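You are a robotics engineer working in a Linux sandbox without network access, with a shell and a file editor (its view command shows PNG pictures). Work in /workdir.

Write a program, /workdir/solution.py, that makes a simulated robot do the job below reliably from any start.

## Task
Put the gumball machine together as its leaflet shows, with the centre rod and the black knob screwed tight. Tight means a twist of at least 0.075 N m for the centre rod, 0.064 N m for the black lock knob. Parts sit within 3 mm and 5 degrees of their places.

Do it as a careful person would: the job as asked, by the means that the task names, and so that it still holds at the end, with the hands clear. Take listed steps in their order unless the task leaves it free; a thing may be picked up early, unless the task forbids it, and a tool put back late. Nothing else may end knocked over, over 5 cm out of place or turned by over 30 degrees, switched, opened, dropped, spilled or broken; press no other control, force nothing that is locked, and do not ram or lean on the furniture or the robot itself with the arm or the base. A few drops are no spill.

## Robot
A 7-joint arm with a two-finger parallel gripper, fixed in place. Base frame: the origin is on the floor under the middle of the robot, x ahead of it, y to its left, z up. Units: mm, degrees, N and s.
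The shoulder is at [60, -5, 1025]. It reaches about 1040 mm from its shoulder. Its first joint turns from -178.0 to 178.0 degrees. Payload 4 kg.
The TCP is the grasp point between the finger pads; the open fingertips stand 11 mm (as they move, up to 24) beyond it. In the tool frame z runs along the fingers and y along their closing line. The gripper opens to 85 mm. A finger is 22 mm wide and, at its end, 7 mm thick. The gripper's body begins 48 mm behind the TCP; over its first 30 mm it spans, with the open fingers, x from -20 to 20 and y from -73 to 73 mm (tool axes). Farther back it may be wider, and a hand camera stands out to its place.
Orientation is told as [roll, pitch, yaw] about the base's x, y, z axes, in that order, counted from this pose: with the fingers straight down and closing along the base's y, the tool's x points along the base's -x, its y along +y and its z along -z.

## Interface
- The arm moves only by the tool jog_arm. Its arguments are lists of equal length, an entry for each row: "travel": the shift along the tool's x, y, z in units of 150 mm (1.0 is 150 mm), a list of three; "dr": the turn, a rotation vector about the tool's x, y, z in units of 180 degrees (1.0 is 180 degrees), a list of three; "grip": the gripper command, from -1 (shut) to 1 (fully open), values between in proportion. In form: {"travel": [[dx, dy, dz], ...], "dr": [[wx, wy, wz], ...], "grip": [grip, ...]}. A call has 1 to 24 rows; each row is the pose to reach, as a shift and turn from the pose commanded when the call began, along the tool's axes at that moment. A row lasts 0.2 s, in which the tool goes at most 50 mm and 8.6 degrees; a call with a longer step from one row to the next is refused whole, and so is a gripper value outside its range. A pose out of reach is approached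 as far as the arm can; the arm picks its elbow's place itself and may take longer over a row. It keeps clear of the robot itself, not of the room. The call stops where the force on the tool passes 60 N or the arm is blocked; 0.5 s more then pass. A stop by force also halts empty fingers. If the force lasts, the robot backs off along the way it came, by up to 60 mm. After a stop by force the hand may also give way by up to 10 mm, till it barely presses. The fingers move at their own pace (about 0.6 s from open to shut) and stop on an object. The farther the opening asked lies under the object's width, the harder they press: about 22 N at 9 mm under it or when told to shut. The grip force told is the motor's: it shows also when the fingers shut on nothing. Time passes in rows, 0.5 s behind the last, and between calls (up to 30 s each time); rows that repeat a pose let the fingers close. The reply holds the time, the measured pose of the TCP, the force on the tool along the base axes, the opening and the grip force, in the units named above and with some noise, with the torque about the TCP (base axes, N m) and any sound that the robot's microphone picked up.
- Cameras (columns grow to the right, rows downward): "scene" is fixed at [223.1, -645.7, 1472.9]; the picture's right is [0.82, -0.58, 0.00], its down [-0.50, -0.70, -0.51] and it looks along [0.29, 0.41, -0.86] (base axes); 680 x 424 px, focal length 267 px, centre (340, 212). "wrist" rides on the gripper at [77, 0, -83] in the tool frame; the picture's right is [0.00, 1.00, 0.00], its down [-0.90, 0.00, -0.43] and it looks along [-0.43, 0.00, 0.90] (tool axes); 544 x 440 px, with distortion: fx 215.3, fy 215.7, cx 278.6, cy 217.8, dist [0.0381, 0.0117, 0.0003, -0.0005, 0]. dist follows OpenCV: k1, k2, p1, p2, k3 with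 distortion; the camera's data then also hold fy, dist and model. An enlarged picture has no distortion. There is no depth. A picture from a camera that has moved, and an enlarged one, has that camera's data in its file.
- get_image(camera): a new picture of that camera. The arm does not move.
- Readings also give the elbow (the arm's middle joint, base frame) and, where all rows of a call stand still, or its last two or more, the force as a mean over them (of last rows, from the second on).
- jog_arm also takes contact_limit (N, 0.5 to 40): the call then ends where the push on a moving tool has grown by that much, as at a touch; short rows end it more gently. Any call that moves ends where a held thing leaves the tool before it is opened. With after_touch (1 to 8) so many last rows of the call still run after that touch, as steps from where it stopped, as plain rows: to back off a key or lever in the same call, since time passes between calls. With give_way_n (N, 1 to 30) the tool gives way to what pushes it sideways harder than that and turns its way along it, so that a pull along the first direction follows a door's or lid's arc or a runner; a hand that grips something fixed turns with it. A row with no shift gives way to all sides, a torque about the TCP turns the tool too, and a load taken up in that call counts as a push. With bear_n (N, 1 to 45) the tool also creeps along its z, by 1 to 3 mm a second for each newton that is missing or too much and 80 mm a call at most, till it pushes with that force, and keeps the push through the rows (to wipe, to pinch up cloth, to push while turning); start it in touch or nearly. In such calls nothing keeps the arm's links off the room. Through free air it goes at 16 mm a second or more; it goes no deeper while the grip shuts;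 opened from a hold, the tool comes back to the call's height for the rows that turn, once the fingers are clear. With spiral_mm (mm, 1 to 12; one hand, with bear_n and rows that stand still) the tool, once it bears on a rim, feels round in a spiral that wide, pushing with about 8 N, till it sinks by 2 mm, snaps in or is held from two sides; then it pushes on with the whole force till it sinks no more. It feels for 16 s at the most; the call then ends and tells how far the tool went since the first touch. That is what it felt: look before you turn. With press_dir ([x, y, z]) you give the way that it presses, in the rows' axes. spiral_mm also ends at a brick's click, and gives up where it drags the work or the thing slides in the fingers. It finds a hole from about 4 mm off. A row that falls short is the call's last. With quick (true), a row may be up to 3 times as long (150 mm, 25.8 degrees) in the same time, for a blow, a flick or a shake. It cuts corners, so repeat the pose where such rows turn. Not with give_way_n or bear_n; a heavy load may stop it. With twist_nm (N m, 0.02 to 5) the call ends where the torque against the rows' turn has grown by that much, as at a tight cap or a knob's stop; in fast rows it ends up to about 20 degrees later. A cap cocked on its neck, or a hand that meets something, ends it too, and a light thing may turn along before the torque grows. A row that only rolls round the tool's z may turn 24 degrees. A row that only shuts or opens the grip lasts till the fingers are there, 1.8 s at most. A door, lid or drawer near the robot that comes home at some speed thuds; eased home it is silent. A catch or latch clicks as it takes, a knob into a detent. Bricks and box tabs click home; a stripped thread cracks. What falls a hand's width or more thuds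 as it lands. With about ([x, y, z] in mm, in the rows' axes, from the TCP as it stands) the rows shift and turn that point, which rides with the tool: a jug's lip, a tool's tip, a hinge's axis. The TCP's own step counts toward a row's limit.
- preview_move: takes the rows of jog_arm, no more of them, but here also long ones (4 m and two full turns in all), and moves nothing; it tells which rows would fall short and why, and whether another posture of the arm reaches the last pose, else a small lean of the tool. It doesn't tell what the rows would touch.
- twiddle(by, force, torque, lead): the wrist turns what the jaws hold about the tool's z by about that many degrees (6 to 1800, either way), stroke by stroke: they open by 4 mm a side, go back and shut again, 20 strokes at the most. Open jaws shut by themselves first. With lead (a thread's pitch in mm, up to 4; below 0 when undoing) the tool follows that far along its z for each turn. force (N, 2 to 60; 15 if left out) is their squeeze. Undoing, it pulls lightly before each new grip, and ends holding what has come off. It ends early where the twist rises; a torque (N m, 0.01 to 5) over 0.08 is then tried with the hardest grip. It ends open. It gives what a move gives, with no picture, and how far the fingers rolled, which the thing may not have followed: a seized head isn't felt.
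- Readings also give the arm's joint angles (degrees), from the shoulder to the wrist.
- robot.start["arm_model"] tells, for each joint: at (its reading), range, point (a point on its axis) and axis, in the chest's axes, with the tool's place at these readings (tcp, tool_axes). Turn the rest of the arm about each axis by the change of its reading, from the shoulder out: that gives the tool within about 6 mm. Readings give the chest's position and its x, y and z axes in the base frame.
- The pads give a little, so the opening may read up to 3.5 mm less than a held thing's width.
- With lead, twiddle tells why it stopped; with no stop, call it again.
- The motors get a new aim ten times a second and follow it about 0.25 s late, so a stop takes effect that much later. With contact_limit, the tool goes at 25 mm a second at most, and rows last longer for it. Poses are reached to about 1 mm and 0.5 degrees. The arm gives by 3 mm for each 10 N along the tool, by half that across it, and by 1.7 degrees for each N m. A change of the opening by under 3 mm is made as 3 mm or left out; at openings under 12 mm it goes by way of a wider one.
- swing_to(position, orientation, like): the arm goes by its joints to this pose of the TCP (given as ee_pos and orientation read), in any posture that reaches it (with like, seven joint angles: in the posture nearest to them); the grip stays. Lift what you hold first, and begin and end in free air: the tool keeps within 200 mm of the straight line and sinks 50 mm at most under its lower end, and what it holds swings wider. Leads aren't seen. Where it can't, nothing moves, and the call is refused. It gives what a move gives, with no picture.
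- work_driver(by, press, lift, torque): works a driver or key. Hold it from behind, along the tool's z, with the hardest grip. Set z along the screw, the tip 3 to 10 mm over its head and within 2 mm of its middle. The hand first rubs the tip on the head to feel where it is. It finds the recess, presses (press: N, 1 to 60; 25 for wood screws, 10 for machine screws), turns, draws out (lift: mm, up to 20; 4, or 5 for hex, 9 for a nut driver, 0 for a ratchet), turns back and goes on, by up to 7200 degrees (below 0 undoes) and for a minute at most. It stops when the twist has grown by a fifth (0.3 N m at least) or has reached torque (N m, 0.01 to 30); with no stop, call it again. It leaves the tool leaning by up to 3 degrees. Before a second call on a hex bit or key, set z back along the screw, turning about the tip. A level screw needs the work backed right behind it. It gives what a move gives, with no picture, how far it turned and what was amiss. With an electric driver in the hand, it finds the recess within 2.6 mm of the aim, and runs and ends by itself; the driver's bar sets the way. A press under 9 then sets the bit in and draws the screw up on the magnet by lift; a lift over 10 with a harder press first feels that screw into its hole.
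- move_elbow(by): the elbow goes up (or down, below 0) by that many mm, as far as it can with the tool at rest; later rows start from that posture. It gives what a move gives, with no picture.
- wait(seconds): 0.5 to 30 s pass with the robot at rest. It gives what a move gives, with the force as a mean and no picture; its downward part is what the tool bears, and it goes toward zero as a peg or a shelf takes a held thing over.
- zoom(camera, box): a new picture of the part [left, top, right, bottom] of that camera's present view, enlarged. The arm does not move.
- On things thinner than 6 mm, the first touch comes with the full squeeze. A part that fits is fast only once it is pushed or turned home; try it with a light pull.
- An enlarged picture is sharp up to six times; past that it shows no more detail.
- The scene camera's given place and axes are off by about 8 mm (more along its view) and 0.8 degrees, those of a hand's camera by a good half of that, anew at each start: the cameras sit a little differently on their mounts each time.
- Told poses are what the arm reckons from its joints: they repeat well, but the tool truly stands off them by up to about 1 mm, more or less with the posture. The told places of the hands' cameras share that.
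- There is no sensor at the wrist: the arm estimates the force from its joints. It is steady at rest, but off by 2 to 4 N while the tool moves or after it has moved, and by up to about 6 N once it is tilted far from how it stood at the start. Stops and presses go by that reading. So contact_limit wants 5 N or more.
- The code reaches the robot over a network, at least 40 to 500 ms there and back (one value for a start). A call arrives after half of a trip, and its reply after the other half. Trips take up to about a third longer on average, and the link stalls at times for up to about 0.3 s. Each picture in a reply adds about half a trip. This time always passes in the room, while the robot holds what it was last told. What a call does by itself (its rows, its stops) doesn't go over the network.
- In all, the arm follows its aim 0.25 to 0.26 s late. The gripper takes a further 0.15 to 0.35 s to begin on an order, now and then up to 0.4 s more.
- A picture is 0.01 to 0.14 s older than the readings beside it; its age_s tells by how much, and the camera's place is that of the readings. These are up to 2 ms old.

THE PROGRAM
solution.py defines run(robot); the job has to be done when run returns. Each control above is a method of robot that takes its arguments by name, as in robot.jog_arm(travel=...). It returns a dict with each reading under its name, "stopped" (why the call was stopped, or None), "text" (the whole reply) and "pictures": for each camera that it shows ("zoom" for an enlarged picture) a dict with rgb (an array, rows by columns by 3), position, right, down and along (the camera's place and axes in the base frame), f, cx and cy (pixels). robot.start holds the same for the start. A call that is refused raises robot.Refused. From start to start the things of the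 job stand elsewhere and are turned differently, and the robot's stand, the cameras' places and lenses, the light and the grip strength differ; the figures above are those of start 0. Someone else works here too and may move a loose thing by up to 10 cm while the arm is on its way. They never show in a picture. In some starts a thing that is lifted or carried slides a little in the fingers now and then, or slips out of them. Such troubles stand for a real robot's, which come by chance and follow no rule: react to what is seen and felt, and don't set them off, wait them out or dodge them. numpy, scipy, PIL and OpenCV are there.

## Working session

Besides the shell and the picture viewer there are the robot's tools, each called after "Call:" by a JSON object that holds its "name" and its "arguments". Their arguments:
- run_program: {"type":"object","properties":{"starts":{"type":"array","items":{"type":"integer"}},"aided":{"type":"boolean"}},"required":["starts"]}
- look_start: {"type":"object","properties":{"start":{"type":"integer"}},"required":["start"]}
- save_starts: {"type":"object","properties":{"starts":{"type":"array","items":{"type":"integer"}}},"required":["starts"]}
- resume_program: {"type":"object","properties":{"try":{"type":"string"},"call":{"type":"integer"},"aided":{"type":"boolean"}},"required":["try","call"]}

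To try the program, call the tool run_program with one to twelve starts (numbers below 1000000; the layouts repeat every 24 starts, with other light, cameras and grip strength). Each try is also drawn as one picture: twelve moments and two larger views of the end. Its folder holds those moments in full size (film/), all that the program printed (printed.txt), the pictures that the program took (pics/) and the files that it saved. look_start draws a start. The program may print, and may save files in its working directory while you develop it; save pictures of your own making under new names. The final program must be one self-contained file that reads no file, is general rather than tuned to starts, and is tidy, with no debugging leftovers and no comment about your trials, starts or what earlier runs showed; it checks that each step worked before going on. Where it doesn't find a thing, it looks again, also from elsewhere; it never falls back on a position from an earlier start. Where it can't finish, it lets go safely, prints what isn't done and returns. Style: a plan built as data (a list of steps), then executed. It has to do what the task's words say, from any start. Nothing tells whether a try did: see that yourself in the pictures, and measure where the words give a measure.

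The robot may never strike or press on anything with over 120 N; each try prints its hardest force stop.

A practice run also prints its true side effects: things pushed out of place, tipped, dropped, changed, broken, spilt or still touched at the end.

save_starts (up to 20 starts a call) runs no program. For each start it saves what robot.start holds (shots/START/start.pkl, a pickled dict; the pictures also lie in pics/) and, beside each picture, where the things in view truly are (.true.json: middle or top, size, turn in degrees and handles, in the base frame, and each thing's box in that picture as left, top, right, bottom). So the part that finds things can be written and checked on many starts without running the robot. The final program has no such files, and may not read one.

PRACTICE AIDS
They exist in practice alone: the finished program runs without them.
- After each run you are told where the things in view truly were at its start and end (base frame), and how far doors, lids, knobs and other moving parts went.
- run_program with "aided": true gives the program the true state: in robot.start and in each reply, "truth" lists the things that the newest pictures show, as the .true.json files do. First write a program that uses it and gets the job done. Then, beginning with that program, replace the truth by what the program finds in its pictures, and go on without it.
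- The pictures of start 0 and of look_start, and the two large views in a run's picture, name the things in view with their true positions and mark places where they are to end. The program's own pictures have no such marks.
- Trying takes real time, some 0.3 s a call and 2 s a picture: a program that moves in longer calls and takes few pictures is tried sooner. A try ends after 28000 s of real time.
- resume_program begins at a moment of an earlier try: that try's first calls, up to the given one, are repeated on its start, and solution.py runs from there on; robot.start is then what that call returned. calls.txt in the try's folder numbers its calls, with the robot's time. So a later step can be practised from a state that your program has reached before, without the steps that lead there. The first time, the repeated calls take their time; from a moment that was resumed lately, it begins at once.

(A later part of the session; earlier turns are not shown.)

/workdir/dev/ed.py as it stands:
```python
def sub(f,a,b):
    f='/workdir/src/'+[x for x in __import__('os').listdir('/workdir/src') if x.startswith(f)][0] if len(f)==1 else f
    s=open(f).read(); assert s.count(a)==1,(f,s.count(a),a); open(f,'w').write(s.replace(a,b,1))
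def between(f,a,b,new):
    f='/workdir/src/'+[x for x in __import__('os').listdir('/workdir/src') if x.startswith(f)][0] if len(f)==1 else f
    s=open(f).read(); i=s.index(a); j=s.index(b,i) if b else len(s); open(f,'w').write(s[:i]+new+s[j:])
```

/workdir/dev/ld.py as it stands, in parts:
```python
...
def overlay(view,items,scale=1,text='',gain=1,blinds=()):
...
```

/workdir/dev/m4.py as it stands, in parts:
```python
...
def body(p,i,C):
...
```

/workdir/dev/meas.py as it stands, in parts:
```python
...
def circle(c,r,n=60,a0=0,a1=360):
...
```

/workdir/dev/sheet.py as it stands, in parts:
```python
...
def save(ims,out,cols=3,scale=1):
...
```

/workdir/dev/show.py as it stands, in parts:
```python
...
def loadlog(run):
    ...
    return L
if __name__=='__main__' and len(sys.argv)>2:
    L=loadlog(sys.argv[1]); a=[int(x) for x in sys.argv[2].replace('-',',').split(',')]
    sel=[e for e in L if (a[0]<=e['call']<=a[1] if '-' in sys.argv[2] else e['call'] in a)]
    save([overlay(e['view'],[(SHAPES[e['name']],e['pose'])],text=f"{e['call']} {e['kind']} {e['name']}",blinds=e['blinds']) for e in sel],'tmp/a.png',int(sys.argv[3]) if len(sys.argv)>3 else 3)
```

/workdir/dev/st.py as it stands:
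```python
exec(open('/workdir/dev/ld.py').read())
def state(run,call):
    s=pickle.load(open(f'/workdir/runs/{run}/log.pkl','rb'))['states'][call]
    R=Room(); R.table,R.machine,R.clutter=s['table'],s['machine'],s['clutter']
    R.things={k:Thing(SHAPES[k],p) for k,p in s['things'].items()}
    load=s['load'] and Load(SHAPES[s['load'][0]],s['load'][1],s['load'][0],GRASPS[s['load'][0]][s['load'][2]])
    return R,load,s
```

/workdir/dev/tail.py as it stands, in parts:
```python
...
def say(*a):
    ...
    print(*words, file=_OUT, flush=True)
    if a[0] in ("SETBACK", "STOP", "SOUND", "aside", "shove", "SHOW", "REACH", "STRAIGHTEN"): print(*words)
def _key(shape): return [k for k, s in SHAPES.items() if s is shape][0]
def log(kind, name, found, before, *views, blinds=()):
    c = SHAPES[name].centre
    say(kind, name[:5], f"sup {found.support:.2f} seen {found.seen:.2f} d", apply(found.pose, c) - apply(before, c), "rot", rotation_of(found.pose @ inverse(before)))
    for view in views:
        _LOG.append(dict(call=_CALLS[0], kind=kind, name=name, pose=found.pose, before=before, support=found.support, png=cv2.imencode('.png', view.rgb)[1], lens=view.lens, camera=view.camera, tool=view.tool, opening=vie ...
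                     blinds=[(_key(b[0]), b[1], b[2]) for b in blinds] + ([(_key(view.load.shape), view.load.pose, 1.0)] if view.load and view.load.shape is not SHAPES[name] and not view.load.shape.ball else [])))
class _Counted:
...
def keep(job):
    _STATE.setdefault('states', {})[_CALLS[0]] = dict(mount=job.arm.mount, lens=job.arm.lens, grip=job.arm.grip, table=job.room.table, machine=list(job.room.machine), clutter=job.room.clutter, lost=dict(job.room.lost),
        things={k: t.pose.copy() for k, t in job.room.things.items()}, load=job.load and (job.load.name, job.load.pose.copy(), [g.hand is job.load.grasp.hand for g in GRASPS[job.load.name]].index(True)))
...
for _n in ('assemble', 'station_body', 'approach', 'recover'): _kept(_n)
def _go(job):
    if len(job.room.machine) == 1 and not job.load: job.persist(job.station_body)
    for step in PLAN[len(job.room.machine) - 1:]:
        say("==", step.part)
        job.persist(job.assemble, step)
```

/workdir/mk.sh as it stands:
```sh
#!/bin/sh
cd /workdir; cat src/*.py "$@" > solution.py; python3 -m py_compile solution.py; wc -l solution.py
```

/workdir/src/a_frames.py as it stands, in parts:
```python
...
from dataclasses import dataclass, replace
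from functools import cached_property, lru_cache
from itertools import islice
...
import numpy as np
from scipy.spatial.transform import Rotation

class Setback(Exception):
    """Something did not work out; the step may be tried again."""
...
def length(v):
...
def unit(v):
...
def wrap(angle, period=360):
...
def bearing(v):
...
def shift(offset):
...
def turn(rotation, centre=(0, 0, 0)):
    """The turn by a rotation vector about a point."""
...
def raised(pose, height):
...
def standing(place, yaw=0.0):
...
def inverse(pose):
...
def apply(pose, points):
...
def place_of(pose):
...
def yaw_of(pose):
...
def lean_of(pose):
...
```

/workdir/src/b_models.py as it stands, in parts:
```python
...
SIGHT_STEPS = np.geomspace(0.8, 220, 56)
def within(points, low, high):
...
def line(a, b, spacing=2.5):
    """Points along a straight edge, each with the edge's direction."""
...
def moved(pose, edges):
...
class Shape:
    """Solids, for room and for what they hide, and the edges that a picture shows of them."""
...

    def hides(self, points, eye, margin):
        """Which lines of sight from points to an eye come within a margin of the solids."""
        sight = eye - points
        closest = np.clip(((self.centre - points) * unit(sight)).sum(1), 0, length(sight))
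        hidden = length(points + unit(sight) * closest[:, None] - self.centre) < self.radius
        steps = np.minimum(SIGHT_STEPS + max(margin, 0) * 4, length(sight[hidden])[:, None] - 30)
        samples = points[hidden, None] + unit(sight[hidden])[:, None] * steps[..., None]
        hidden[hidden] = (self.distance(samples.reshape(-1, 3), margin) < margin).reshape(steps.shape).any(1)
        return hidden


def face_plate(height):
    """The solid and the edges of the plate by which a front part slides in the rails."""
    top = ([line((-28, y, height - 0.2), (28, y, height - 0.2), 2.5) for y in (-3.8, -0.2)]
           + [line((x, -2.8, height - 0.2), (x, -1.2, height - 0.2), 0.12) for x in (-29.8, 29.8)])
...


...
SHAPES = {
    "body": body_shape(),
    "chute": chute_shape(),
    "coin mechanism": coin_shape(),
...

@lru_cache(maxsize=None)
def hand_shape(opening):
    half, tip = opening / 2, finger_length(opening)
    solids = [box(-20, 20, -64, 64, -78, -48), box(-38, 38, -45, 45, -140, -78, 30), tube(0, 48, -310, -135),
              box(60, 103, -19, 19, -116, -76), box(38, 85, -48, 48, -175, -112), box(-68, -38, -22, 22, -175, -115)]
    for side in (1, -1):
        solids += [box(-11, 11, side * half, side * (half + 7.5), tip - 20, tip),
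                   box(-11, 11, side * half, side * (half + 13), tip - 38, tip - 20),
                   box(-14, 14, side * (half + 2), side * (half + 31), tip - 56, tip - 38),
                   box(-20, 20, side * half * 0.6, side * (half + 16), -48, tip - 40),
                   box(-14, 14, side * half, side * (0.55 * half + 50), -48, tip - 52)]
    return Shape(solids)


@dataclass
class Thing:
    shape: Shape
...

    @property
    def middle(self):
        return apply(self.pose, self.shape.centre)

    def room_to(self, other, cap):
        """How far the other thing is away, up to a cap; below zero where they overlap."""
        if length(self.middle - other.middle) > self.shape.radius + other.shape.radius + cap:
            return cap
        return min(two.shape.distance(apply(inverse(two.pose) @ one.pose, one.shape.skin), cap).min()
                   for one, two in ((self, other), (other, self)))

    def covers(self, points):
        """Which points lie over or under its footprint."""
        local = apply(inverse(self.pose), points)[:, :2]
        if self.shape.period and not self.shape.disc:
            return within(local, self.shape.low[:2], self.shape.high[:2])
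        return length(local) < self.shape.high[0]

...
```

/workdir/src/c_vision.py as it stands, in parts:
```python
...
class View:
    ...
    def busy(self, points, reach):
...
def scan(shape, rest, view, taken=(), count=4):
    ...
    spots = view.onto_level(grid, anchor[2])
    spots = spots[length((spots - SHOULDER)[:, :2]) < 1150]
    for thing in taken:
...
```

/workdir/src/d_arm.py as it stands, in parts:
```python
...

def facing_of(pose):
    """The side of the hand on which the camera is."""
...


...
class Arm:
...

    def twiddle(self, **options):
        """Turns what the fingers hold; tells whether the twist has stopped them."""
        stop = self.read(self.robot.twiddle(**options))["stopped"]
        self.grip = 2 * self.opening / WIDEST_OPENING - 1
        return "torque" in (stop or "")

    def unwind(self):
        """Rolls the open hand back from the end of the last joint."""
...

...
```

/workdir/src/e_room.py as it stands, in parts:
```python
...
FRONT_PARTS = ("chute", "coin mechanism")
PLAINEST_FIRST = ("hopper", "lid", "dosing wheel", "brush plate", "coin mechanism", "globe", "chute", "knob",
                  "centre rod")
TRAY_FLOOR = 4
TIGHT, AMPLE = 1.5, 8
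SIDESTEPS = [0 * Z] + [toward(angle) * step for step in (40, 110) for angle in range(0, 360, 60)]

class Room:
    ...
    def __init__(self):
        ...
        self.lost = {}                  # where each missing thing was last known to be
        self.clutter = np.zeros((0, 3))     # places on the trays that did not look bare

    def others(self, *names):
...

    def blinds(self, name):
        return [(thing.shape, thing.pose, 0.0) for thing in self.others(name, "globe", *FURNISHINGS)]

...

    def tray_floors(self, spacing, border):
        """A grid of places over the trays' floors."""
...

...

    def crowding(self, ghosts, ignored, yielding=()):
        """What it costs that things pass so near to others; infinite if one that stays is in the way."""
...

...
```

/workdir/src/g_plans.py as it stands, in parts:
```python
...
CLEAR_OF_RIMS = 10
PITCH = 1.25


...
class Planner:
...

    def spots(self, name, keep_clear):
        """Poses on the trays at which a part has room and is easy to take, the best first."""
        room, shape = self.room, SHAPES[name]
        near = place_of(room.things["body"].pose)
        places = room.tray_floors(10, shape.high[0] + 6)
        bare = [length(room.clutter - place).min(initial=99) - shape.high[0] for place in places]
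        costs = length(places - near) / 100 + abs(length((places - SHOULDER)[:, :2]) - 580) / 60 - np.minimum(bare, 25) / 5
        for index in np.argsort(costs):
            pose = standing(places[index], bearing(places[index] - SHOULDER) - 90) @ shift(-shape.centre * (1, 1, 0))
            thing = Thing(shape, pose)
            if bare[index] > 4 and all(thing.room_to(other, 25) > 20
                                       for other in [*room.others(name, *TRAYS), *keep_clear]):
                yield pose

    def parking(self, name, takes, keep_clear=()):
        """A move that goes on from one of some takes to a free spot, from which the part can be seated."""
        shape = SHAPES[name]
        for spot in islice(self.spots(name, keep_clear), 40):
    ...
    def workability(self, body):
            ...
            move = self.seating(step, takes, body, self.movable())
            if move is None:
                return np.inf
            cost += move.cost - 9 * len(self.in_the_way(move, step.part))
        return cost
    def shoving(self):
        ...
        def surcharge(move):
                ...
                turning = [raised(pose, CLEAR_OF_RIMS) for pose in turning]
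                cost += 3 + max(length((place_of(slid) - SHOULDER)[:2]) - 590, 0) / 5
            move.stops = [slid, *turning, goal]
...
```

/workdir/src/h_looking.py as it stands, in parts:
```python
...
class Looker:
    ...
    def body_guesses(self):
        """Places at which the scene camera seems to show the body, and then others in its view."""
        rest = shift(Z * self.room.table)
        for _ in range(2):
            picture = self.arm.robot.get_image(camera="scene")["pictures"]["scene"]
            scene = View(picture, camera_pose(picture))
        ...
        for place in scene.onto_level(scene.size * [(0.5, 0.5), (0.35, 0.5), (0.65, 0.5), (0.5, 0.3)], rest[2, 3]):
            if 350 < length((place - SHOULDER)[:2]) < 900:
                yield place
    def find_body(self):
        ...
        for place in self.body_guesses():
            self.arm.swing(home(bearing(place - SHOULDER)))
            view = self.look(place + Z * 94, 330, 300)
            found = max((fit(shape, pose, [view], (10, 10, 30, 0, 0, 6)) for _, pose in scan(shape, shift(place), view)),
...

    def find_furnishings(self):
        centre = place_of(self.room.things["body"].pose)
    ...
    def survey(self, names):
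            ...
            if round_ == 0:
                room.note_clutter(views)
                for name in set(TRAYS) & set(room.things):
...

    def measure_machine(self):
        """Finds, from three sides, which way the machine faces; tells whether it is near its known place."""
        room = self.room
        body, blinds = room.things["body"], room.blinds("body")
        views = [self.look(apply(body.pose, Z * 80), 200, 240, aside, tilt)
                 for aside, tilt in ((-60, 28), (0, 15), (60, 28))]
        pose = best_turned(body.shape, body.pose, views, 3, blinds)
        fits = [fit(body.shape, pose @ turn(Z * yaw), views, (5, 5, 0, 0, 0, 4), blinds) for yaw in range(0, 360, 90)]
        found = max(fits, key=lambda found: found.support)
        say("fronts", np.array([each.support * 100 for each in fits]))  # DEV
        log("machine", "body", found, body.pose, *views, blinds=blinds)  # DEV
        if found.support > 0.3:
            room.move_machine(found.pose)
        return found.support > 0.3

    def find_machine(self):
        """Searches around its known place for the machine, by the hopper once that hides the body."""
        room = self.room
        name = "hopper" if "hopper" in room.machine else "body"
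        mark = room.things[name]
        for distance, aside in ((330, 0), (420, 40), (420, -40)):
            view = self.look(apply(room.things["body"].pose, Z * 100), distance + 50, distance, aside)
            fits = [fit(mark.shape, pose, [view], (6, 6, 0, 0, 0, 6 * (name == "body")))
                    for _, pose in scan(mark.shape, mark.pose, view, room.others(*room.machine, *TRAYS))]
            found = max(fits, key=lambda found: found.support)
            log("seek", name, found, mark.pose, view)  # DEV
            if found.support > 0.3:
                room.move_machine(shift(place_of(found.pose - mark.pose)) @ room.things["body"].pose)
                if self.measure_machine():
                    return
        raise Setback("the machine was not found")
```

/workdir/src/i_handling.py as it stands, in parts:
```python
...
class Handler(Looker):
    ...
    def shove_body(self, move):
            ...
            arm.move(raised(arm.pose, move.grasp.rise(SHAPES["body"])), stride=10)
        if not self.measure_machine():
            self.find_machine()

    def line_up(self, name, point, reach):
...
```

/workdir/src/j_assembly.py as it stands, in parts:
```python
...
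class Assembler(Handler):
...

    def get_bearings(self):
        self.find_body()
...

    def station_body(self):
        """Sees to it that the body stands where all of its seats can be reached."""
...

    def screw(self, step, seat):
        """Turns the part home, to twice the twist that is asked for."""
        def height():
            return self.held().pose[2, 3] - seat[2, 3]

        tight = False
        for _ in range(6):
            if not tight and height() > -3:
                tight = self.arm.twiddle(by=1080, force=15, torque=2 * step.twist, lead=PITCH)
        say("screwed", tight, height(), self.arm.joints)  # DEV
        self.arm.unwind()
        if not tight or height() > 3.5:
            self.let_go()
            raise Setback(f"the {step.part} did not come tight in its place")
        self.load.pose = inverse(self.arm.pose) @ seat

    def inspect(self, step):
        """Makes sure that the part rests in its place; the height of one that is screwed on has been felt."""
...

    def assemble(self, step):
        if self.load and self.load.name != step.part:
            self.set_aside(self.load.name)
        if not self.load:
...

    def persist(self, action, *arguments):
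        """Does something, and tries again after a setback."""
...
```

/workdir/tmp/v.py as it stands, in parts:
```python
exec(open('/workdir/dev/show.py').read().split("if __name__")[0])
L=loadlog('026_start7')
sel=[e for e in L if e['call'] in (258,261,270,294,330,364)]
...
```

View /workdir/tmp/a.png

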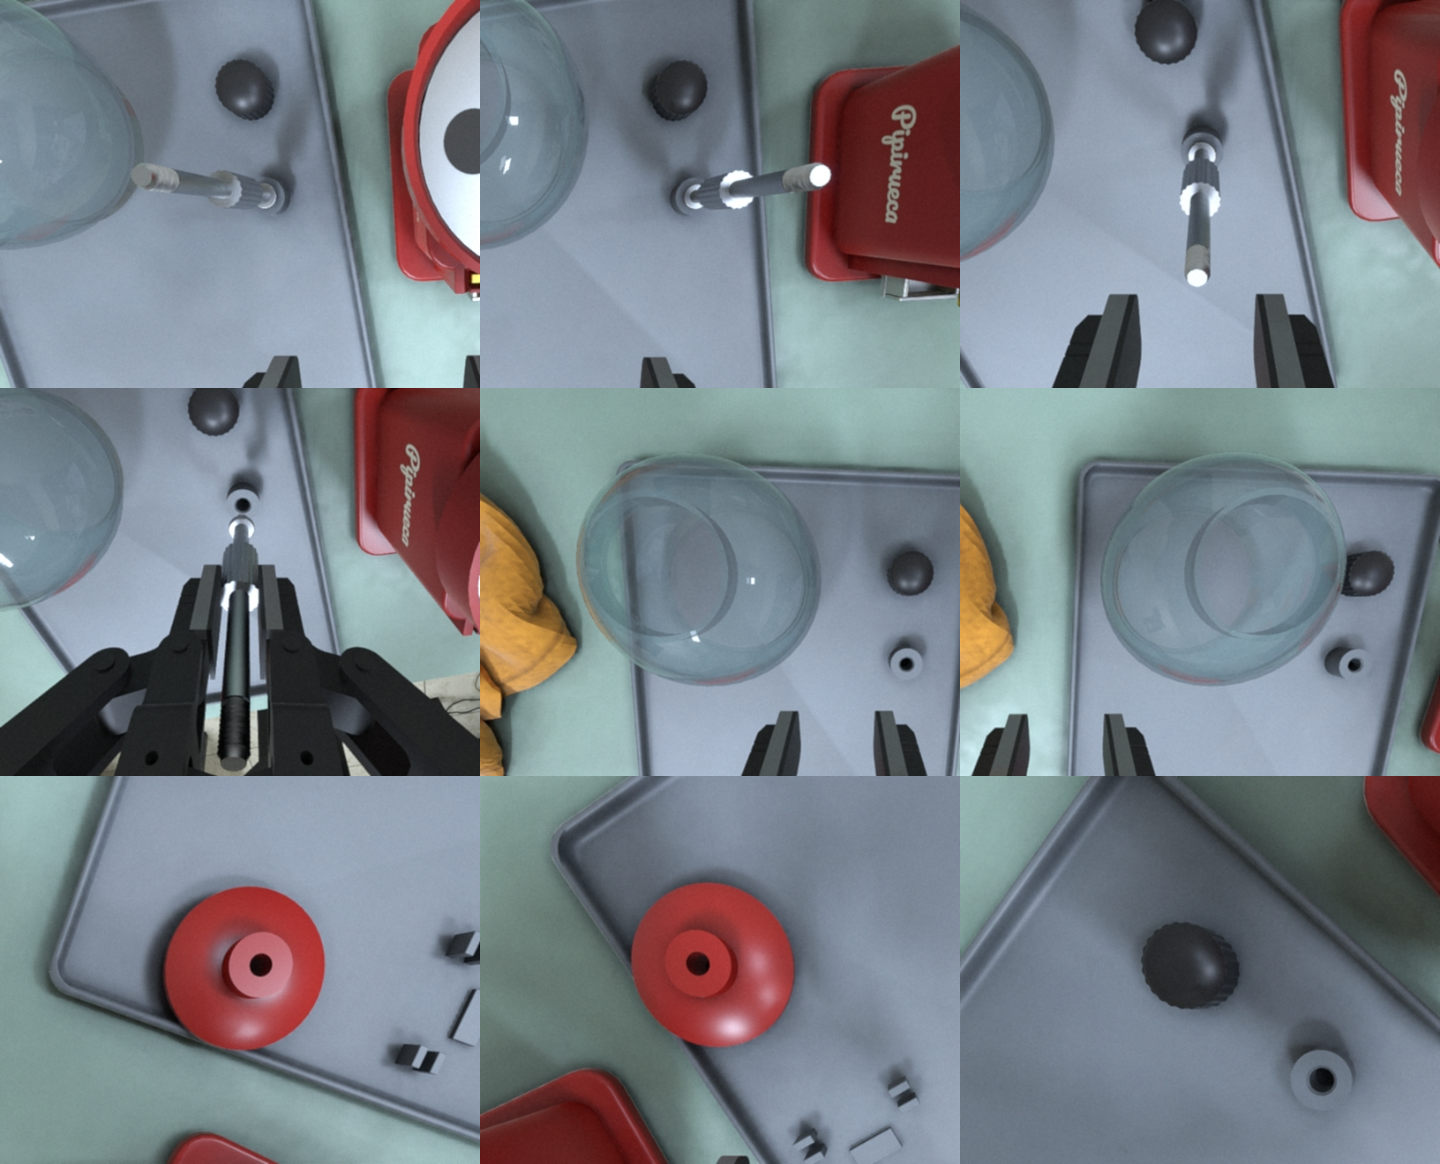

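```bash
cd /workdir; cp -r src tmp/src_026; cat > tmp/t.py <<'E'
exec(open('/workdir/dev/st.py').read())
S=pickle.load(open('/workdir/runs/026_start6/log.pkl','rb'))['states']; print(list(S))
c=list(S)[1]
R,load,s=state('026_start6',c); P=Planner(R)
b=R.things['body']; ch=R.things['chute']
print(c,'gap',ch.room_to(b,100),inverse(b.pose)@ch.pose)
for g in GRASPS['chute']:
    rise=g.rise(ch.shape); gh=g.ghosts(ch.pose,rise)
    print(g.seats,round(180-lean_of(g.hand)),round(facing_of(g.hand)),awkwardness(*g.ends(ch.pose,rise)),{k:round(min(x.room_to(t,20) for x in gh),1) for k,t in R.things.items() if k!='chute' and min(x.room_to(t,20) for x in gh)<20})
E
python3 tmp/t.py; dev/L 026_start6 0 130; grep -h "mark\|machine\|seek" runs/02[56]*/log.txt | awk '{print $2,$3,$5}' | sort | awk '{k=$1" "$2; a[k]=a[k]" "$3} END{for(k in a) print k,a[k]}' | cut -c1-260
```

```text
[36, 60, 70, 79, 88, 104, 124, 141, 159, 174, 193, 208, 227, 242, 261, 277, 299, 314, 334, 349, 368, 383]
60 gap 29.6954660314631 [[  -0.1    -0.99    0.13    0.88]
 [   0.99   -0.1     0.01 -125.71]
 [   0.01    0.13    0.99   -0.46]
 [   0.      0.      0.      1.  ]]
True 19 90 0.9353331177522244 {'body': np.float64(0.5), 'coin mechanism': np.float64(10.9)}
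True 14 90 0.8954279344465665 {'body': np.float64(0.4), 'coin mechanism': np.float64(15.6)}
True 26 90 0.9867777334997369 {'body': np.float64(1.7), 'coin mechanism': np.float64(4.1)}
True 19 90 0.9353331177522244 {'body': np.float64(0.5), 'coin mechanism': np.float64(12.2)}
True 14 90 0.8954279344465665 {'body': np.float64(0.5), 'coin mechanism': np.float64(16.6)}
True 26 90 0.9867777334997369 {'body': np.float64(2.3), 'coin mechanism': np.float64(5.9)}
False 0 0 0.012481823926345358 {'body': np.float64(15.0)}
False 15 0 0.01499741736501631 {}
False 15 0 0.010756694172550494 {'body': np.float64(-10.3)}
False 0 180 inf {}
False 15 180 inf {'body': np.float64(19.1)}
False 15 180 inf {}
[2] swing_to [-63  19  -1  69   1  92   0]
[4] body body sup 0.60 seen 1.00 d [0. 0. 0.] rot [0. 0. 0.]
[36] workability inf
[36] shove 2.7 [-20.  30.   0.] -150.7 0.0
[39] mark body sup 0.42 seen 1.00 d [ 0.1 -0.5 -0. ] rot [-0.  0.  0.]
[45] closed -0.1 off [ 0.1 -0.3  0.1] False
[46] slid [ 1.1 -1.1  0.9] [ 2.7 -6.2 -5.1]
[49] shoved [-2.1  1.5  2.9] [ -0.3  -1.9 -14.1]
[60] fronts [63.4 51.4 52.  50.1]
[60] machine body sup 0.63 seen 1.00 d [ 0.3  1.4 -0. ] rot [-0. -0.  0.]
[60] workability 0.1
[60] == chute
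[65] sight chute sup 0.60 seen 1.00 d [-1.1 -0.5  0.6] rot [-1.7  2.  -0.3]
[70] sight chute sup 0.65 seen 1.00 d [-0.2  0.3  0.5] rot [ 0.3 -0.2  0. ]
[70] SETBACK the chute cannot be set aside
[74] sight chute sup 0.62 seen 1.00 d [ 0.  -0.  -0.5] rot [-0.1  0.2  0. ]
[79] sight chute sup 0.63 seen 1.00 d [-0.1 -0.2 -0. ] rot [-0.  0.  0.]
[79] SETBACK the chute cannot be set aside
[83] sight chute sup 0.64 seen 1.00 d [ 0.3 -0.1  0.2] rot [ 0.  -0.1  0.1]
[88] sight chute sup 0.60 seen 1.00 d [-0.1  0.1  0.1] rot [-0.1  0.1 -0.1]
[88] SETBACK the chute cannot be set aside
[92] sight chute sup 0.65 seen 1.00 d [-0.2  0.5 -0. ] rot [ 0.1 -0.1  0. ]
[92] grasp 4.9 roll 117.7 tilt 26.0
[96] sight chute sup 0.76 seen 1.00 d [-0.5 -0.3 -0.1] rot [0.1 0.1 0.1]
[102] closed 0.0 off [-0.1  0.1 -0.5] False
[104] held chute sup 0.68 seen 1.00 d [-0.2  0.7 -0.3] rot [ 0.7 -0.1  0.1]
[107] mark body sup 0.53 seen 1.00 d [-0.  -0.3 -0. ] rot [ 0. -0. -0.]
[109] held chute sup 0.68 seen 1.00 d [ 0.  -0.3 -0.3] rot [-0.7  0.1 -0.1]
[117] down to -1.1 force [-1.1 -0.9 -0.4]
[124] sight chute sup 0.60 seen 0.72 d [-0.   0.8  0.6] rot [-0.   0.4 -0.9]
[124] rests [-0.2 -0.5 -0.5] 0.2 -0.8
[124] == coin mechanism
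[130] sight coin  sup 0.55 seen 1.00 d [-0.3  0.  -0.6] rot [ 0.4 -0.2 -0.3]
[130] grasp 0.2 roll -56.5 tilt 19.0
---
mark hoppe  0.40 0.41 0.42 0.44 0.45 0.47 0.49
mark body  0.42 0.42 0.43 0.44 0.46 0.48 0.50 0.51 0.52 0.53 0.53 0.53 0.54 0.54 0.55 0.55 0.57 0.58 0.60 0.60 0.60 0.60 0.61 0.61 0.61 0.61 0.62 0.62 0.63 0.64 0.65 0.66 0.66 0.66 0.67 0.70 0.70 0.71 0.72 0.72 0.73 0.73 0.78 0.78 0.78 0.78 0.79 0.79 0.79 0.80
mark centr  0.14 0.36 0.39 0.39 0.43 0.44 0.44 0.55 0.55 0.57 0.57 0.58 0.58 0.61 0.65
SETBACK the  is
seek hoppe  0.43
machine body  0.31 0.61 0.63 0.65 0.69
```

```bash
cd /workdir; rm -f tmp/a.png; cat > tmp/t.py <<'E'
exec(open('/workdir/dev/st.py').read())
def plot(R,marks=(),size=700):
    c=R.things['body'].middle
    im=np.full((size,size,3),255,np.uint8)
    px=lambda p:(int(size/2-(p[1]-c[1])*.8),int(size/2-(p[0]-c[0])*.8))
    for p in R.clutter: cv2.circle(im,px(p),1,(255,150,150),-1)
    for k,t in R.things.items():
        for p in apply(t.pose,t.shape.skin): cv2.circle(im,px(p),0,(0,0,0),-1)
        cv2.putText(im,k[:6],px(t.middle),0,.4,(0,0,255),1)
    for p in marks: cv2.circle(im,px(p),2,(0,160,0),-1)
    cv2.line(im,px(c),px(c+unit((SHOULDER-c)*(1,1,0))*300),(200,200,0),1)
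    return im
if __name__=='__main__':
  ims=[]
  for run,c in (('026_start6',60),('026_start7',None)):
    S=pickle.load(open(f'/workdir/runs/{run}/log.pkl','rb'))['states']; c=c or list(S)[1]
    R,load,s=state(run,c); P=Planner(R)
    sp=list(P.spots('chute',())); print(len(sp),len(R.clutter))
    ims.append(plot(R,[place_of(p) for p in sp]))
  save(ims,'tmp/a.png',2)
E
python3 tmp/t.py; cp tmp/t.py dev/plot.py
```

```text
0 1019
14 1146
```

View /workdir/tmp/a.png

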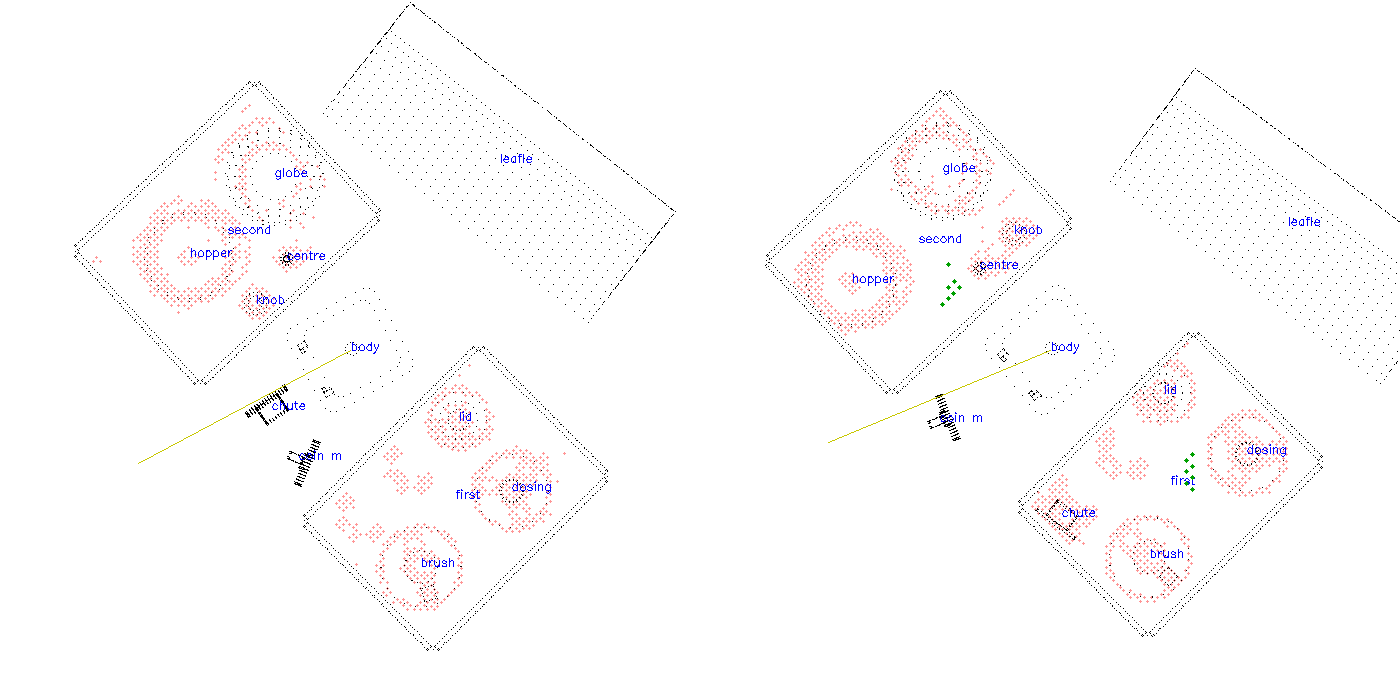

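```bash
cd /workdir; cat > tmp/e.py <<'E'
exec(open('/workdir/dev/ed.py').read())
sub('a','from scipy.spatial.transform import Rotation','from scipy.ndimage import distance_transform_edt\nfrom scipy.spatial import Delaunay, KDTree\nfrom scipy.spatial.transform import Rotation')
sub('a','from functools import cached_property, lru_cache','from functools import cached_property, lru_cache, partial')
# ---- room
sub('e','''        self.clutter = np.zeros((0, 3))     # places on the trays that did not look bare
''','''        self.ground = np.zeros((0, 3))  # places on the trays and between them
        self.bare = np.zeros(0)         # how far around each of them nothing unknown lies
''')
between('e','    def tray_floors','    def crowding','''    def map_ground(self, views):
        """Lays a grid over the space between the known things, and notes how bare it looks."""
        outline = np.vstack([thing.points[:, :2] for thing in self.others("leaflet")])
        (x0, y0), (x1, y1) = outline.min(0) - GRID, outline.max(0) + GRID
        grid = np.mgrid[x0:x1:GRID, y0:y1:GRID, self.table:self.table + 1]
        places = grid.reshape(3, -1).T
        for tray in self.trays():
            places[tray.covers(places), 2] += TRAY_FLOOR
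        bare = np.min([view.busy(places, 3) for view in views], 0) < 0.22
        for thing in self.others(*IN_HOLDERS, *FURNISHINGS):
            bare |= thing.covers(places, 12)
        bare &= Delaunay(outline).find_simplex(places[:, :2]) >= 0
        self.ground, self.bare = places, distance_transform_edt(bare.reshape(grid.shape[1:3])).ravel() * GRID

''')
sub('e','TRAY_FLOOR = 4\n','TRAY_FLOOR = 4\nGRID = 6\n')
sub('e','PLAINEST_FIRST =','IN_HOLDERS = (*FRONT_PARTS, "centre rod")\nPLAINEST_FIRST =')
sub('h','room.note_clutter(views)','room.map_ground(views)')
between('b','    def covers','','''    @property
    def points(self):
        return apply(self.pose, self.shape.skin)

    @property
    def bottom(self):
        return self.points[:, 2].min()

    def covers(self, points, margin=0):
        """Which points lie over or under its footprint."""
        local = apply(inverse(self.pose), points)[:, :2]
        if self.shape.period and not self.shape.disc:
            return within(local, self.shape.low[:2] - margin, self.shape.high[:2] + margin)
        return length(local) < self.shape.high[0] + margin


''')
between('g','    def spots','    def parking','''    def spots(self, name, keep_clear):
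        """Poses on bare ground at which a part has room and is easy to take, the best first."""
        room, shape = self.room, SHAPES[name]
        others = [*room.others(name, *TRAYS), *keep_clear]
        bare = room.bare - shape.high[0]
        places, bare = room.ground[bare > 2], bare[bare > 2]
        gaps = KDTree(np.vstack([other.points for other in others])).query(places + Z * shape.centre[2])[0]
        costs = (length(places - place_of(room.things["body"].pose)) / 150 + abs(reach_to(places) - 580) / 60
                 - np.minimum(bare, 15) / 5 - np.minimum(gaps - shape.high[0], 50) / 8)
        places = places[np.argsort(costs)]
        while len(places):
            pose = standing(places[0], bearing(places[0] - SHOULDER) - 90) @ shift(-shape.centre * (1, 1, 0))
            if all(Thing(shape, pose).room_to(other, 6) > 5 for other in others):
                yield pose
            places = places[length(places - places[0]) > 15]

''')
sub('d','def facing_of','''def reach_to(points):
    return length((points - SHOULDER)[..., :2])


def facing_of''')
sub('c','spots = spots[length((spots - SHOULDER)[:, :2]) < 1150]','spots = spots[reach_to(spots) < 1150]')
sub('g','max(length((place_of(slid) - SHOULDER)[:2]) - 590, 0)','max(reach_to(place_of(slid)) - 590, 0)')
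sub('h','350 < length((place - SHOULDER)[:2]) < 900','350 < reach_to(place) < 900')
E
python3 tmp/e.py; sed -i 's/clutter=job.room.clutter/ground=job.room.ground, bare=job.room.bare/; s/job.room.clutter, job.room.lost = (s\[k\] for k in (.mount., .grip., .table., .machine., .clutter., .lost.))/job.room.lost = (s[k] for k in ("mount", "grip", "table", "machine", "lost"))\n    job.room.ground, job.room.bare = s.get("ground", job.room.ground), s.get("bare", job.room.bare)/' dev/tail.py
sed -i "s/R.table,R.machine,R.clutter=s\['table'\],s\['machine'\],s\['clutter'\]/R.table,R.machine,R.ground,R.bare=s['table'],s['machine'],s.get('ground',R.ground),s.get('bare',R.bare)/" dev/st.py; grep -n "ground" dev/tail.py dev/st.py | cut -c1-150; ls runs/026_start6 runs/026_start6/pics | head -30; sed -n 1,40p runs/026_start6/calls.txt | cut -c1-100
```

```text
dev/tail.py:43:    _STATE.setdefault('states', {})[_CALLS[0]] = dict(mount=job.arm.mount, lens=job.arm.lens, grip=job.arm.grip, table=job.room.table, 
dev/tail.py:50:    job.room.ground, job.room.bare = s.get("ground", job.room.ground), s.get("bare", job.room.bare)
dev/st.py:4:    R=Room(); R.table,R.machine,R.ground,R.bare=s['table'],s['machine'],s.get('ground',R.ground),s.get('bare',R.bare)
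runs/026_start6:
calls.txt
film
film.png
log.pkl
log.txt
pics
printed.txt
solution.py

runs/026_start6/pics:
000_scene.json
000_scene.png
000_wrist.json
000_wrist.png
001_scene.json
001_scene.png
005_zoom.json
005_zoom.png
008_zoom.json
008_zoom.png
010_zoom.json
010_zoom.png
013_zoom.json
013_zoom.png
016_zoom.json
016_zoom.png
019_zoom.json
019_zoom.png
023_zoom.json
1 0.2 s get_image
2 5.9 s swing_to
3 7.9 s jog_arm
4 8.2 s zoom
5 11.7 s jog_arm
6 12.0 s zoom
7 15.7 s jog_arm
8 16.0 s zoom
9 19.1 s jog_arm
10 19.4 s zoom
11 20.9 s move_elbow
12 24.1 s jog_arm
13 24.4 s zoom
14 27.8 s jog_arm
15 28.1 s zoom
16 31.0 s move_elbow
17 34.0 s jog_arm
18 34.3 s zoom
19 41.5 s jog_arm
20 41.9 s zoom
21 43.6 s jog_arm
22 43.9 s zoom
23 51.1 s move_elbow
24 53.6 s jog_arm
25 53.9 s zoom
26 55.5 s move_elbow
27 57.4 s jog_arm
28 57.7 s zoom
29 60.6 s jog_arm
30 60.9 s zoom
31 63.5 s jog_arm
32 63.8 s zoom
33 66.1 s jog_arm
34 66.4 s zoom
35 68.4 s jog_arm
36 68.7 s zoom
37 93.8 s jog_arm
38 97.9 s jog_arm
39 98.2 s zoom
40 99.8 s jog_arm
```

```bash
cd /workdir; cat > tmp/e.py <<'E'
exec(open('/workdir/dev/ed.py').read())
sub('g','''@dataclass
class Move:''','''@lru_cache(maxsize=None)
def machine_shape(count):
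    """The body with the parts of so many steps in their places; the glass is left out."""
    placed = [(SHAPES[step.part], step.seat) for step in PLAN[:count] if step.part != "globe"]
    placed.append((SHAPES["body"], (0, 0, 0)))
    top, others = (np.vstack([moved(shift(seat), getattr(shape, kind)) for shape, seat in placed])
                   for kind in ("top", "others"))
    solids = np.vstack([shape.solids + (*seat, 0, 0, 0, 0, 0) for shape, seat in placed])
    hidden = Shape(solids).hides(top[:, :3], Z * 450, -0.1)
    return Shape(solids, [top[~hidden]], [top[hidden], others], period=360, disc=count > len(FRONT_PARTS), faint=0.33)


@dataclass
class Move:''')
sub('g','PITCH = 1.25\n','PITCH, THREAD = 1.25, 7.5\n')
sub('e','''    def blinds(self, name):
        return [(thing.shape, thing.pose, 0.0) for thing in self.others(name, "globe", *FURNISHINGS)]''','''    def blinds(self, *names):
        return [(thing.shape, thing.pose, 0.0) for thing in self.others(*names, "globe", *FURNISHINGS)]''')
sub('h','''        """Places at which the scene camera seems to show the body, and then others in its view."""
''','''        """Where the body was last seen, where the scene camera seems to show it, and other places in its view."""
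        if "body" in self.room.things:
            yield place_of(self.room.things["body"].pose)
''')
sub('h','''            self.arm.swing(home(bearing(place - SHOULDER)))
            view = self.look(place + Z * 94, 330, 300)''','''            if "body" not in self.room.things:
                self.arm.swing(home(bearing(place - SHOULDER)))
            view = self.look(place + Z * 94, 330, 300)''')
between('h','        for _ in range(2):\n            arm.mount, body.pose','    def find_furnishings','''        mount = arm.mount
        for _ in range(2):
            mount, pose, error = calibrate(body.shape, poses, views, mount)
            fits = [fit(body.shape, pose, [view], (1.5, 1.5, 1.5, 0, 0, 1)) for view in views]
            poses = [found.pose for found in fits]
        say("calibrated", error, np.array([found.support * 100 for found in fits]))  # DEV
        if error > 1.2 or min(found.support for found in fits) < 0.3:
            raise Setback("the pictures of the body do not agree")
        arm.mount, body.pose, self.room.table = mount, pose, pose[2, 3]

''')
between('h','    def measure_machine','','''    def measure_machine(self):
        """Measures the machine from three sides; tells whether it is near its known place."""
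        room = self.room
        shape, known = machine_shape(len(room.machine) - 1), room.things["body"].pose
        blinds = room.blinds(*room.machine)
        views = [self.look(apply(known, shape.centre), 2 * shape.radius, shape.radius + 145, aside, tilt)
                 for aside, tilt in ((-60, 28), (0, 15), (60, 28))]
        pose = best_turned(shape, known, views, 4, blinds)
        fits = [fit(shape, pose @ turn(Z * yaw), views, (5, 5, 0, 0, 0, 4), blinds) for yaw in range(0, 360, 90)]
        found = max(fits, key=lambda found: found.support)
        say("fronts", np.array([each.support * 100 for each in fits]))  # DEV
        log("machine", len(room.machine) - 1, found, known, *views, blinds=blinds)  # DEV
        if found.support > shape.faint:
            room.move_machine(found.pose)
        return found.support > shape.faint

    def find_machine(self):
        """Searches around its known place for the machine."""
        room = self.room
        shape = machine_shape(len(room.machine) - 1)
        for distance, aside in ((240, 0), (320, 40), (320, -40)):
            known = room.things["body"].pose
            view = self.look(apply(known, Z * shape.high[2]), distance + 100, distance, aside)
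            found = max((fit(shape, pose, [view], (6, 6, 0, 0, 0, 6))
                         for _, pose in scan(shape, known, view, room.others(*room.machine, *TRAYS))),
                        key=lambda found: found.support)
            log("seek", len(room.machine) - 1, found, known, view)  # DEV
            if found.support > 0.8 * shape.faint:
                room.move_machine(found.pose)
                if self.measure_machine():
                    return
        raise Setback("the machine was not found")

    def check_machine(self):
        if not self.measure_machine():
            self.find_machine()


''')
sub('i','''        if not self.measure_machine():
            self.find_machine()
''','''        self.check_machine()
''')
sub('j','''            if not self.measure_machine():
                self.find_machine()
''','''            self.check_machine()
''')
sub('i','''        if move is None:
            raise Setback(f"the {name} cannot be set aside")''','''        if move is None:
            planner.failed.clear()
            raise Setback(f"the {name} cannot be set aside")''')
between('d','    def twiddle','    def unwind','''    def twiddle(self, **options):
        """Turns what the fingers hold; tells how far, and whether the twist has stopped them."""
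        reply = self.read(self.robot.twiddle(**options))
        self.grip = 2 * self.opening / WIDEST_OPENING - 1
        return abs(reply["fingers rolled"]), "torque" in (reply["stopped"] or "")

''')
between('j','    def get_bearings','    def station_body','''    def measure_body(self):
        self.find_body()
        self.calibrate()

    def find_parts(self):
        self.find_furnishings()
        self.survey([name for name in PLAINEST_FIRST if name not in self.room.things])

''')
between('j','    def screw','    def inspect','''    def screw(self, step, seat):
        """Turns the part home, to twice the twist that is asked for."""
        advance, tight = 0.0, False
        for _ in range(6):
            if not tight and advance < THREAD + 3:
                angle, tight = self.arm.twiddle(by=1080, force=15, torque=2 * step.twist, lead=PITCH)
                advance += angle / 360 * PITCH
        height = self.held().pose[2, 3] - seat[2, 3]
        say("screwed", tight, advance, height, self.arm.joints)  # DEV
        self.arm.unwind()
        if not tight or advance < THREAD - 1.5 and height > 3:
            self.lift_off(step)
            raise Setback(f"the {step.part} did not come tight in its place")
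        self.load.pose = inverse(self.arm.pose) @ seat

''')
between('j','    def persist','','''    def withdraw(self):
        """Puts down what is still held, and takes the hand well away."""
        if self.load and not self.persist(partial(self.set_aside, self.load.name)) and self.load:
            self.arm.feel(raised(self.arm.pose, self.room.table - self.held().bottom), 4)
            self.let_go()
        self.travel(home(bearing(place_of(self.arm.pose) - SHOULDER)))

    def persist(self, action):
        """Does something, and tries again after a setback; tells whether it was done."""
        for attempt in range(ATTEMPTS):
            try:
                if attempt:
                    self.recover()
                action()
                return True
            except (Setback, self.arm.robot.Refused) as setback:
                say("SETBACK", setback)  # DEV
                print(f"Setback: {setback}.")
        return False


def run(robot):
    assembler = Assembler(robot)
    plan = [("measure the body", assembler.measure_body),
            ("find the parts", assembler.find_parts),
            ("make room around the body", assembler.station_body),
            *((f"fit the {step.part}", partial(assembler.assemble, step)) for step in PLAN)]
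    while plan and assembler.persist(plan[0][1]):
        plan.pop(0)
    assembler.persist(assembler.withdraw)
    print("Not done: " + "; ".join(name for name, _ in plan) + "." if plan else "The machine is put together.")
''')
sub('j','''    def assemble(self, step):
''','''    def assemble(self, step):
        say("==", step.part)  # DEV
''')
sub('/workdir/dev/tail.py','''def _key(shape): return [k for k, s in SHAPES.items() if s is shape][0]''','''def _key(shape): return [k for k, s in SHAPES.items() if s is shape][0]
def _shape(name): return SHAPES[name] if name in SHAPES else machine_shape(name)''')
sub('/workdir/dev/tail.py','c = SHAPES[name].centre\n    say(kind, name[:5],','c = _shape(name).centre\n    say(kind, str(name)[:5],')
sub('/workdir/dev/tail.py','view.load.shape is not SHAPES[name]','view.load.shape is not _shape(name)')
sub('/workdir/dev/tail.py','("SETBACK", "STOP",','("STOP",')
between('/workdir/dev/tail.py','def _go(job)','','''def _go(job):
    if len(job.room.machine) == 1 and not job.load: job.persist(job.station_body)
    for step in PLAN[len(job.room.machine) - 1:]:
        if not job.persist(partial(job.assemble, step)): print("NOT DONE"); break
    job.persist(job.withdraw)
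''')
sub('/workdir/dev/show.py',"[(SHAPES[e['name']],e['pose'])]","[(SHAPES[e['name']] if e['name'] in SHAPES else machine_shape(e['name']),e['pose'])]")
E
python3 tmp/e.py; ./mk.sh dev/tail.py; python3 - <<'E'
exec(open('/workdir/dev/show.py').read().split("if __name__")[0])
L=loadlog('026_start9')
for call in sorted({e['call'] for e in L if e['kind'] in('machine','seek')}):
    es=[e for e in L if e['call']==call]; views=[e['view'] for e in es]
    S=pickle.load(open('/workdir/runs/026_start9/log.pkl','rb'))['states']; s=S[max(k for k in S if k<=call and k<400)]
    n=len(s['machine'])-1; sh=machine_shape(n); body=s['things']['body']; t=time.time()
    if es[0]['kind']=='machine':
        pose=best_turned(sh,body@turn(Z*30),views,4); t1=time.time()-t
        print(call,n,[(round(f.support,2),place_of(f.pose-body),round(wrap(yaw_of(f.pose)-yaw_of(body)),1)) for f in [fit(sh,pose@turn(Z*y),views,(5,5,0,0,0,4)) for y in (0,90,180,270)]],t1,time.time()-t)
    else:
        print(call,n,[(round(s,2),round(f.support,2),place_of(f.pose-body)) for s,p in scan(sh,body@turn(Z*30),views[0]) for f in [fit(sh,p,views,(6,6,0,0,0,6))]],time.time()-t)
E
```

```text
1945 solution.py
431 8 [(np.float64(0.5), np.float64(0.3), array([-4.43,  5.91, -0.  ])), (np.float64(0.22), np.float64(0.08), array([-148.45,   21.57,   -0.  ]))] 1.1573200225830078
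438 8 [(np.float64(0.37), array([ 0.05, -0.08, -0.  ]), np.float64(0.1)), (np.float64(0.28), array([ 0.07, -0.06,  0.  ]), np.float64(89.9)), (np.float64(0.31), array([ 0.07,  0.01, -0.  ]), np.float64(-178.7)), (np.float64(0.26), array([ 0.06, -0.03, -0.  ]), np.float64(-88.3))] 8.217077255249023 14.632860898971558
```

```bash
cd /workdir; rm -f tmp/a.png; python3 - <<'E'
exec(open('/workdir/dev/show.py').read().split("if __name__")[0])
L=loadlog('026_start9')
S=pickle.load(open('/workdir/runs/026_start9/log.pkl','rb'))['states']; body=S[max(k for k in S if k<400)]['things']['body']
save([overlay(e['view'],[(machine_shape(8),body)]) for e in L if e['kind'] in('machine','seek')],'tmp/a.png',2)
E
```

```text
(no output)
```

View /workdir/tmp/a.png

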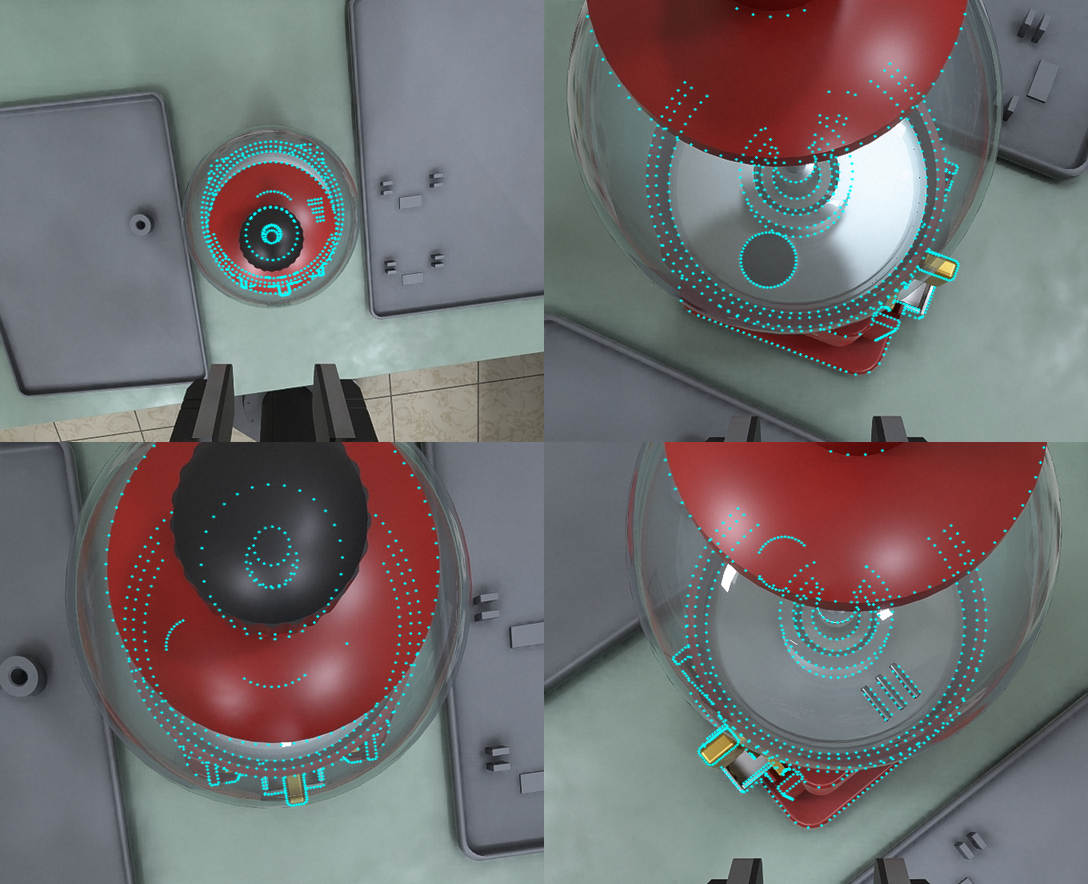

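```bash
cd /workdir; cat > tmp/e.py <<'E'
exec(open('/workdir/dev/ed.py').read())
between('b','    def hides','def face_plate','''    def hides(self, points, eye, margin):
        """Which lines of sight from points to an eye come within a margin of the solids."""
        rays, far = unit(eye - points), length(eye - points)
        closest = np.clip(((self.centre - points) * rays).sum(1), 0, far)
        hidden = length(points + rays * closest[:, None] - self.centre) < self.radius
        points, rays, far, steps = points[hidden], rays[hidden], far[hidden], SIGHT_STEPS + max(margin, 0) * 4
        crossings = (np.unique(self.solids[:, 2]) - points[:, 2:]) / (rays[:, 2:] + 1e-9)
        steps = np.hstack([np.tile(steps, (len(points), 1)), np.maximum(crossings, steps[0])])
        samples = points[:, None] + rays[:, None] * np.minimum(steps, far[:, None] - 30)[..., None]
        hidden[hidden] = (self.distance(samples.reshape(-1, 3), margin) < margin).reshape(steps.shape).any(1)
        return hidden


''')
sub('h','shape.radius + 145, aside','shape.high[2] / 2 + 190, aside')
E
python3 tmp/e.py; ./mk.sh dev/tail.py; python3 - <<'E'
exec(open('/workdir/dev/show.py').read().split("if __name__")[0])
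L=loadlog('026_start9')
for call in sorted({e['call'] for e in L if e['kind'] in('machine','seek')}):
    es=[e for e in L if e['call']==call]; views=[e['view'] for e in es]
    S=pickle.load(open('/workdir/runs/026_start9/log.pkl','rb'))['states']; s=S[max(k for k in S if k<=call and k<400)]
    n=len(s['machine'])-1; sh=machine_shape(n); body=s['things']['body']; t=time.time()
    if es[0]['kind']=='machine':
        pose=best_turned(sh,body@turn(Z*30),views,4); t1=time.time()-t
        print(call,n,[(round(f.support,2),place_of(f.pose-body),round(wrap(yaw_of(f.pose)-yaw_of(body)),1)) for f in [fit(sh,pose@turn(Z*y),views,(5,5,0,0,0,4)) for y in (0,90,180,270)]],t1,time.time()-t)
    else:
        print(call,n,[(round(s,2),round(f.support,2),place_of(f.pose-body)) for s,p in scan(sh,body@turn(Z*30),views[0]) for f in [fit(sh,p,views,(6,6,0,0,0,6))]],time.time()-t)
E
```

```text
1947 solution.py
431 8 [(np.float64(0.51), np.float64(0.39), array([-0.3 ,  0.01, -0.  ]))] 0.7253708839416504
438 8 [(np.float64(0.42), array([ 0.05, -0.08, -0.  ]), np.float64(0.1)), (np.float64(0.33), array([ 0.06, -0.09,  0.  ]), np.float64(89.4)), (np.float64(0.37), array([ 0.06, -0.01, -0.  ]), np.float64(-178.2)), (np.float64(0.3), array([ 0.07, -0.03, -0.  ]), np.float64(-88.3))] 12.536012649536133 21.212870359420776
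```

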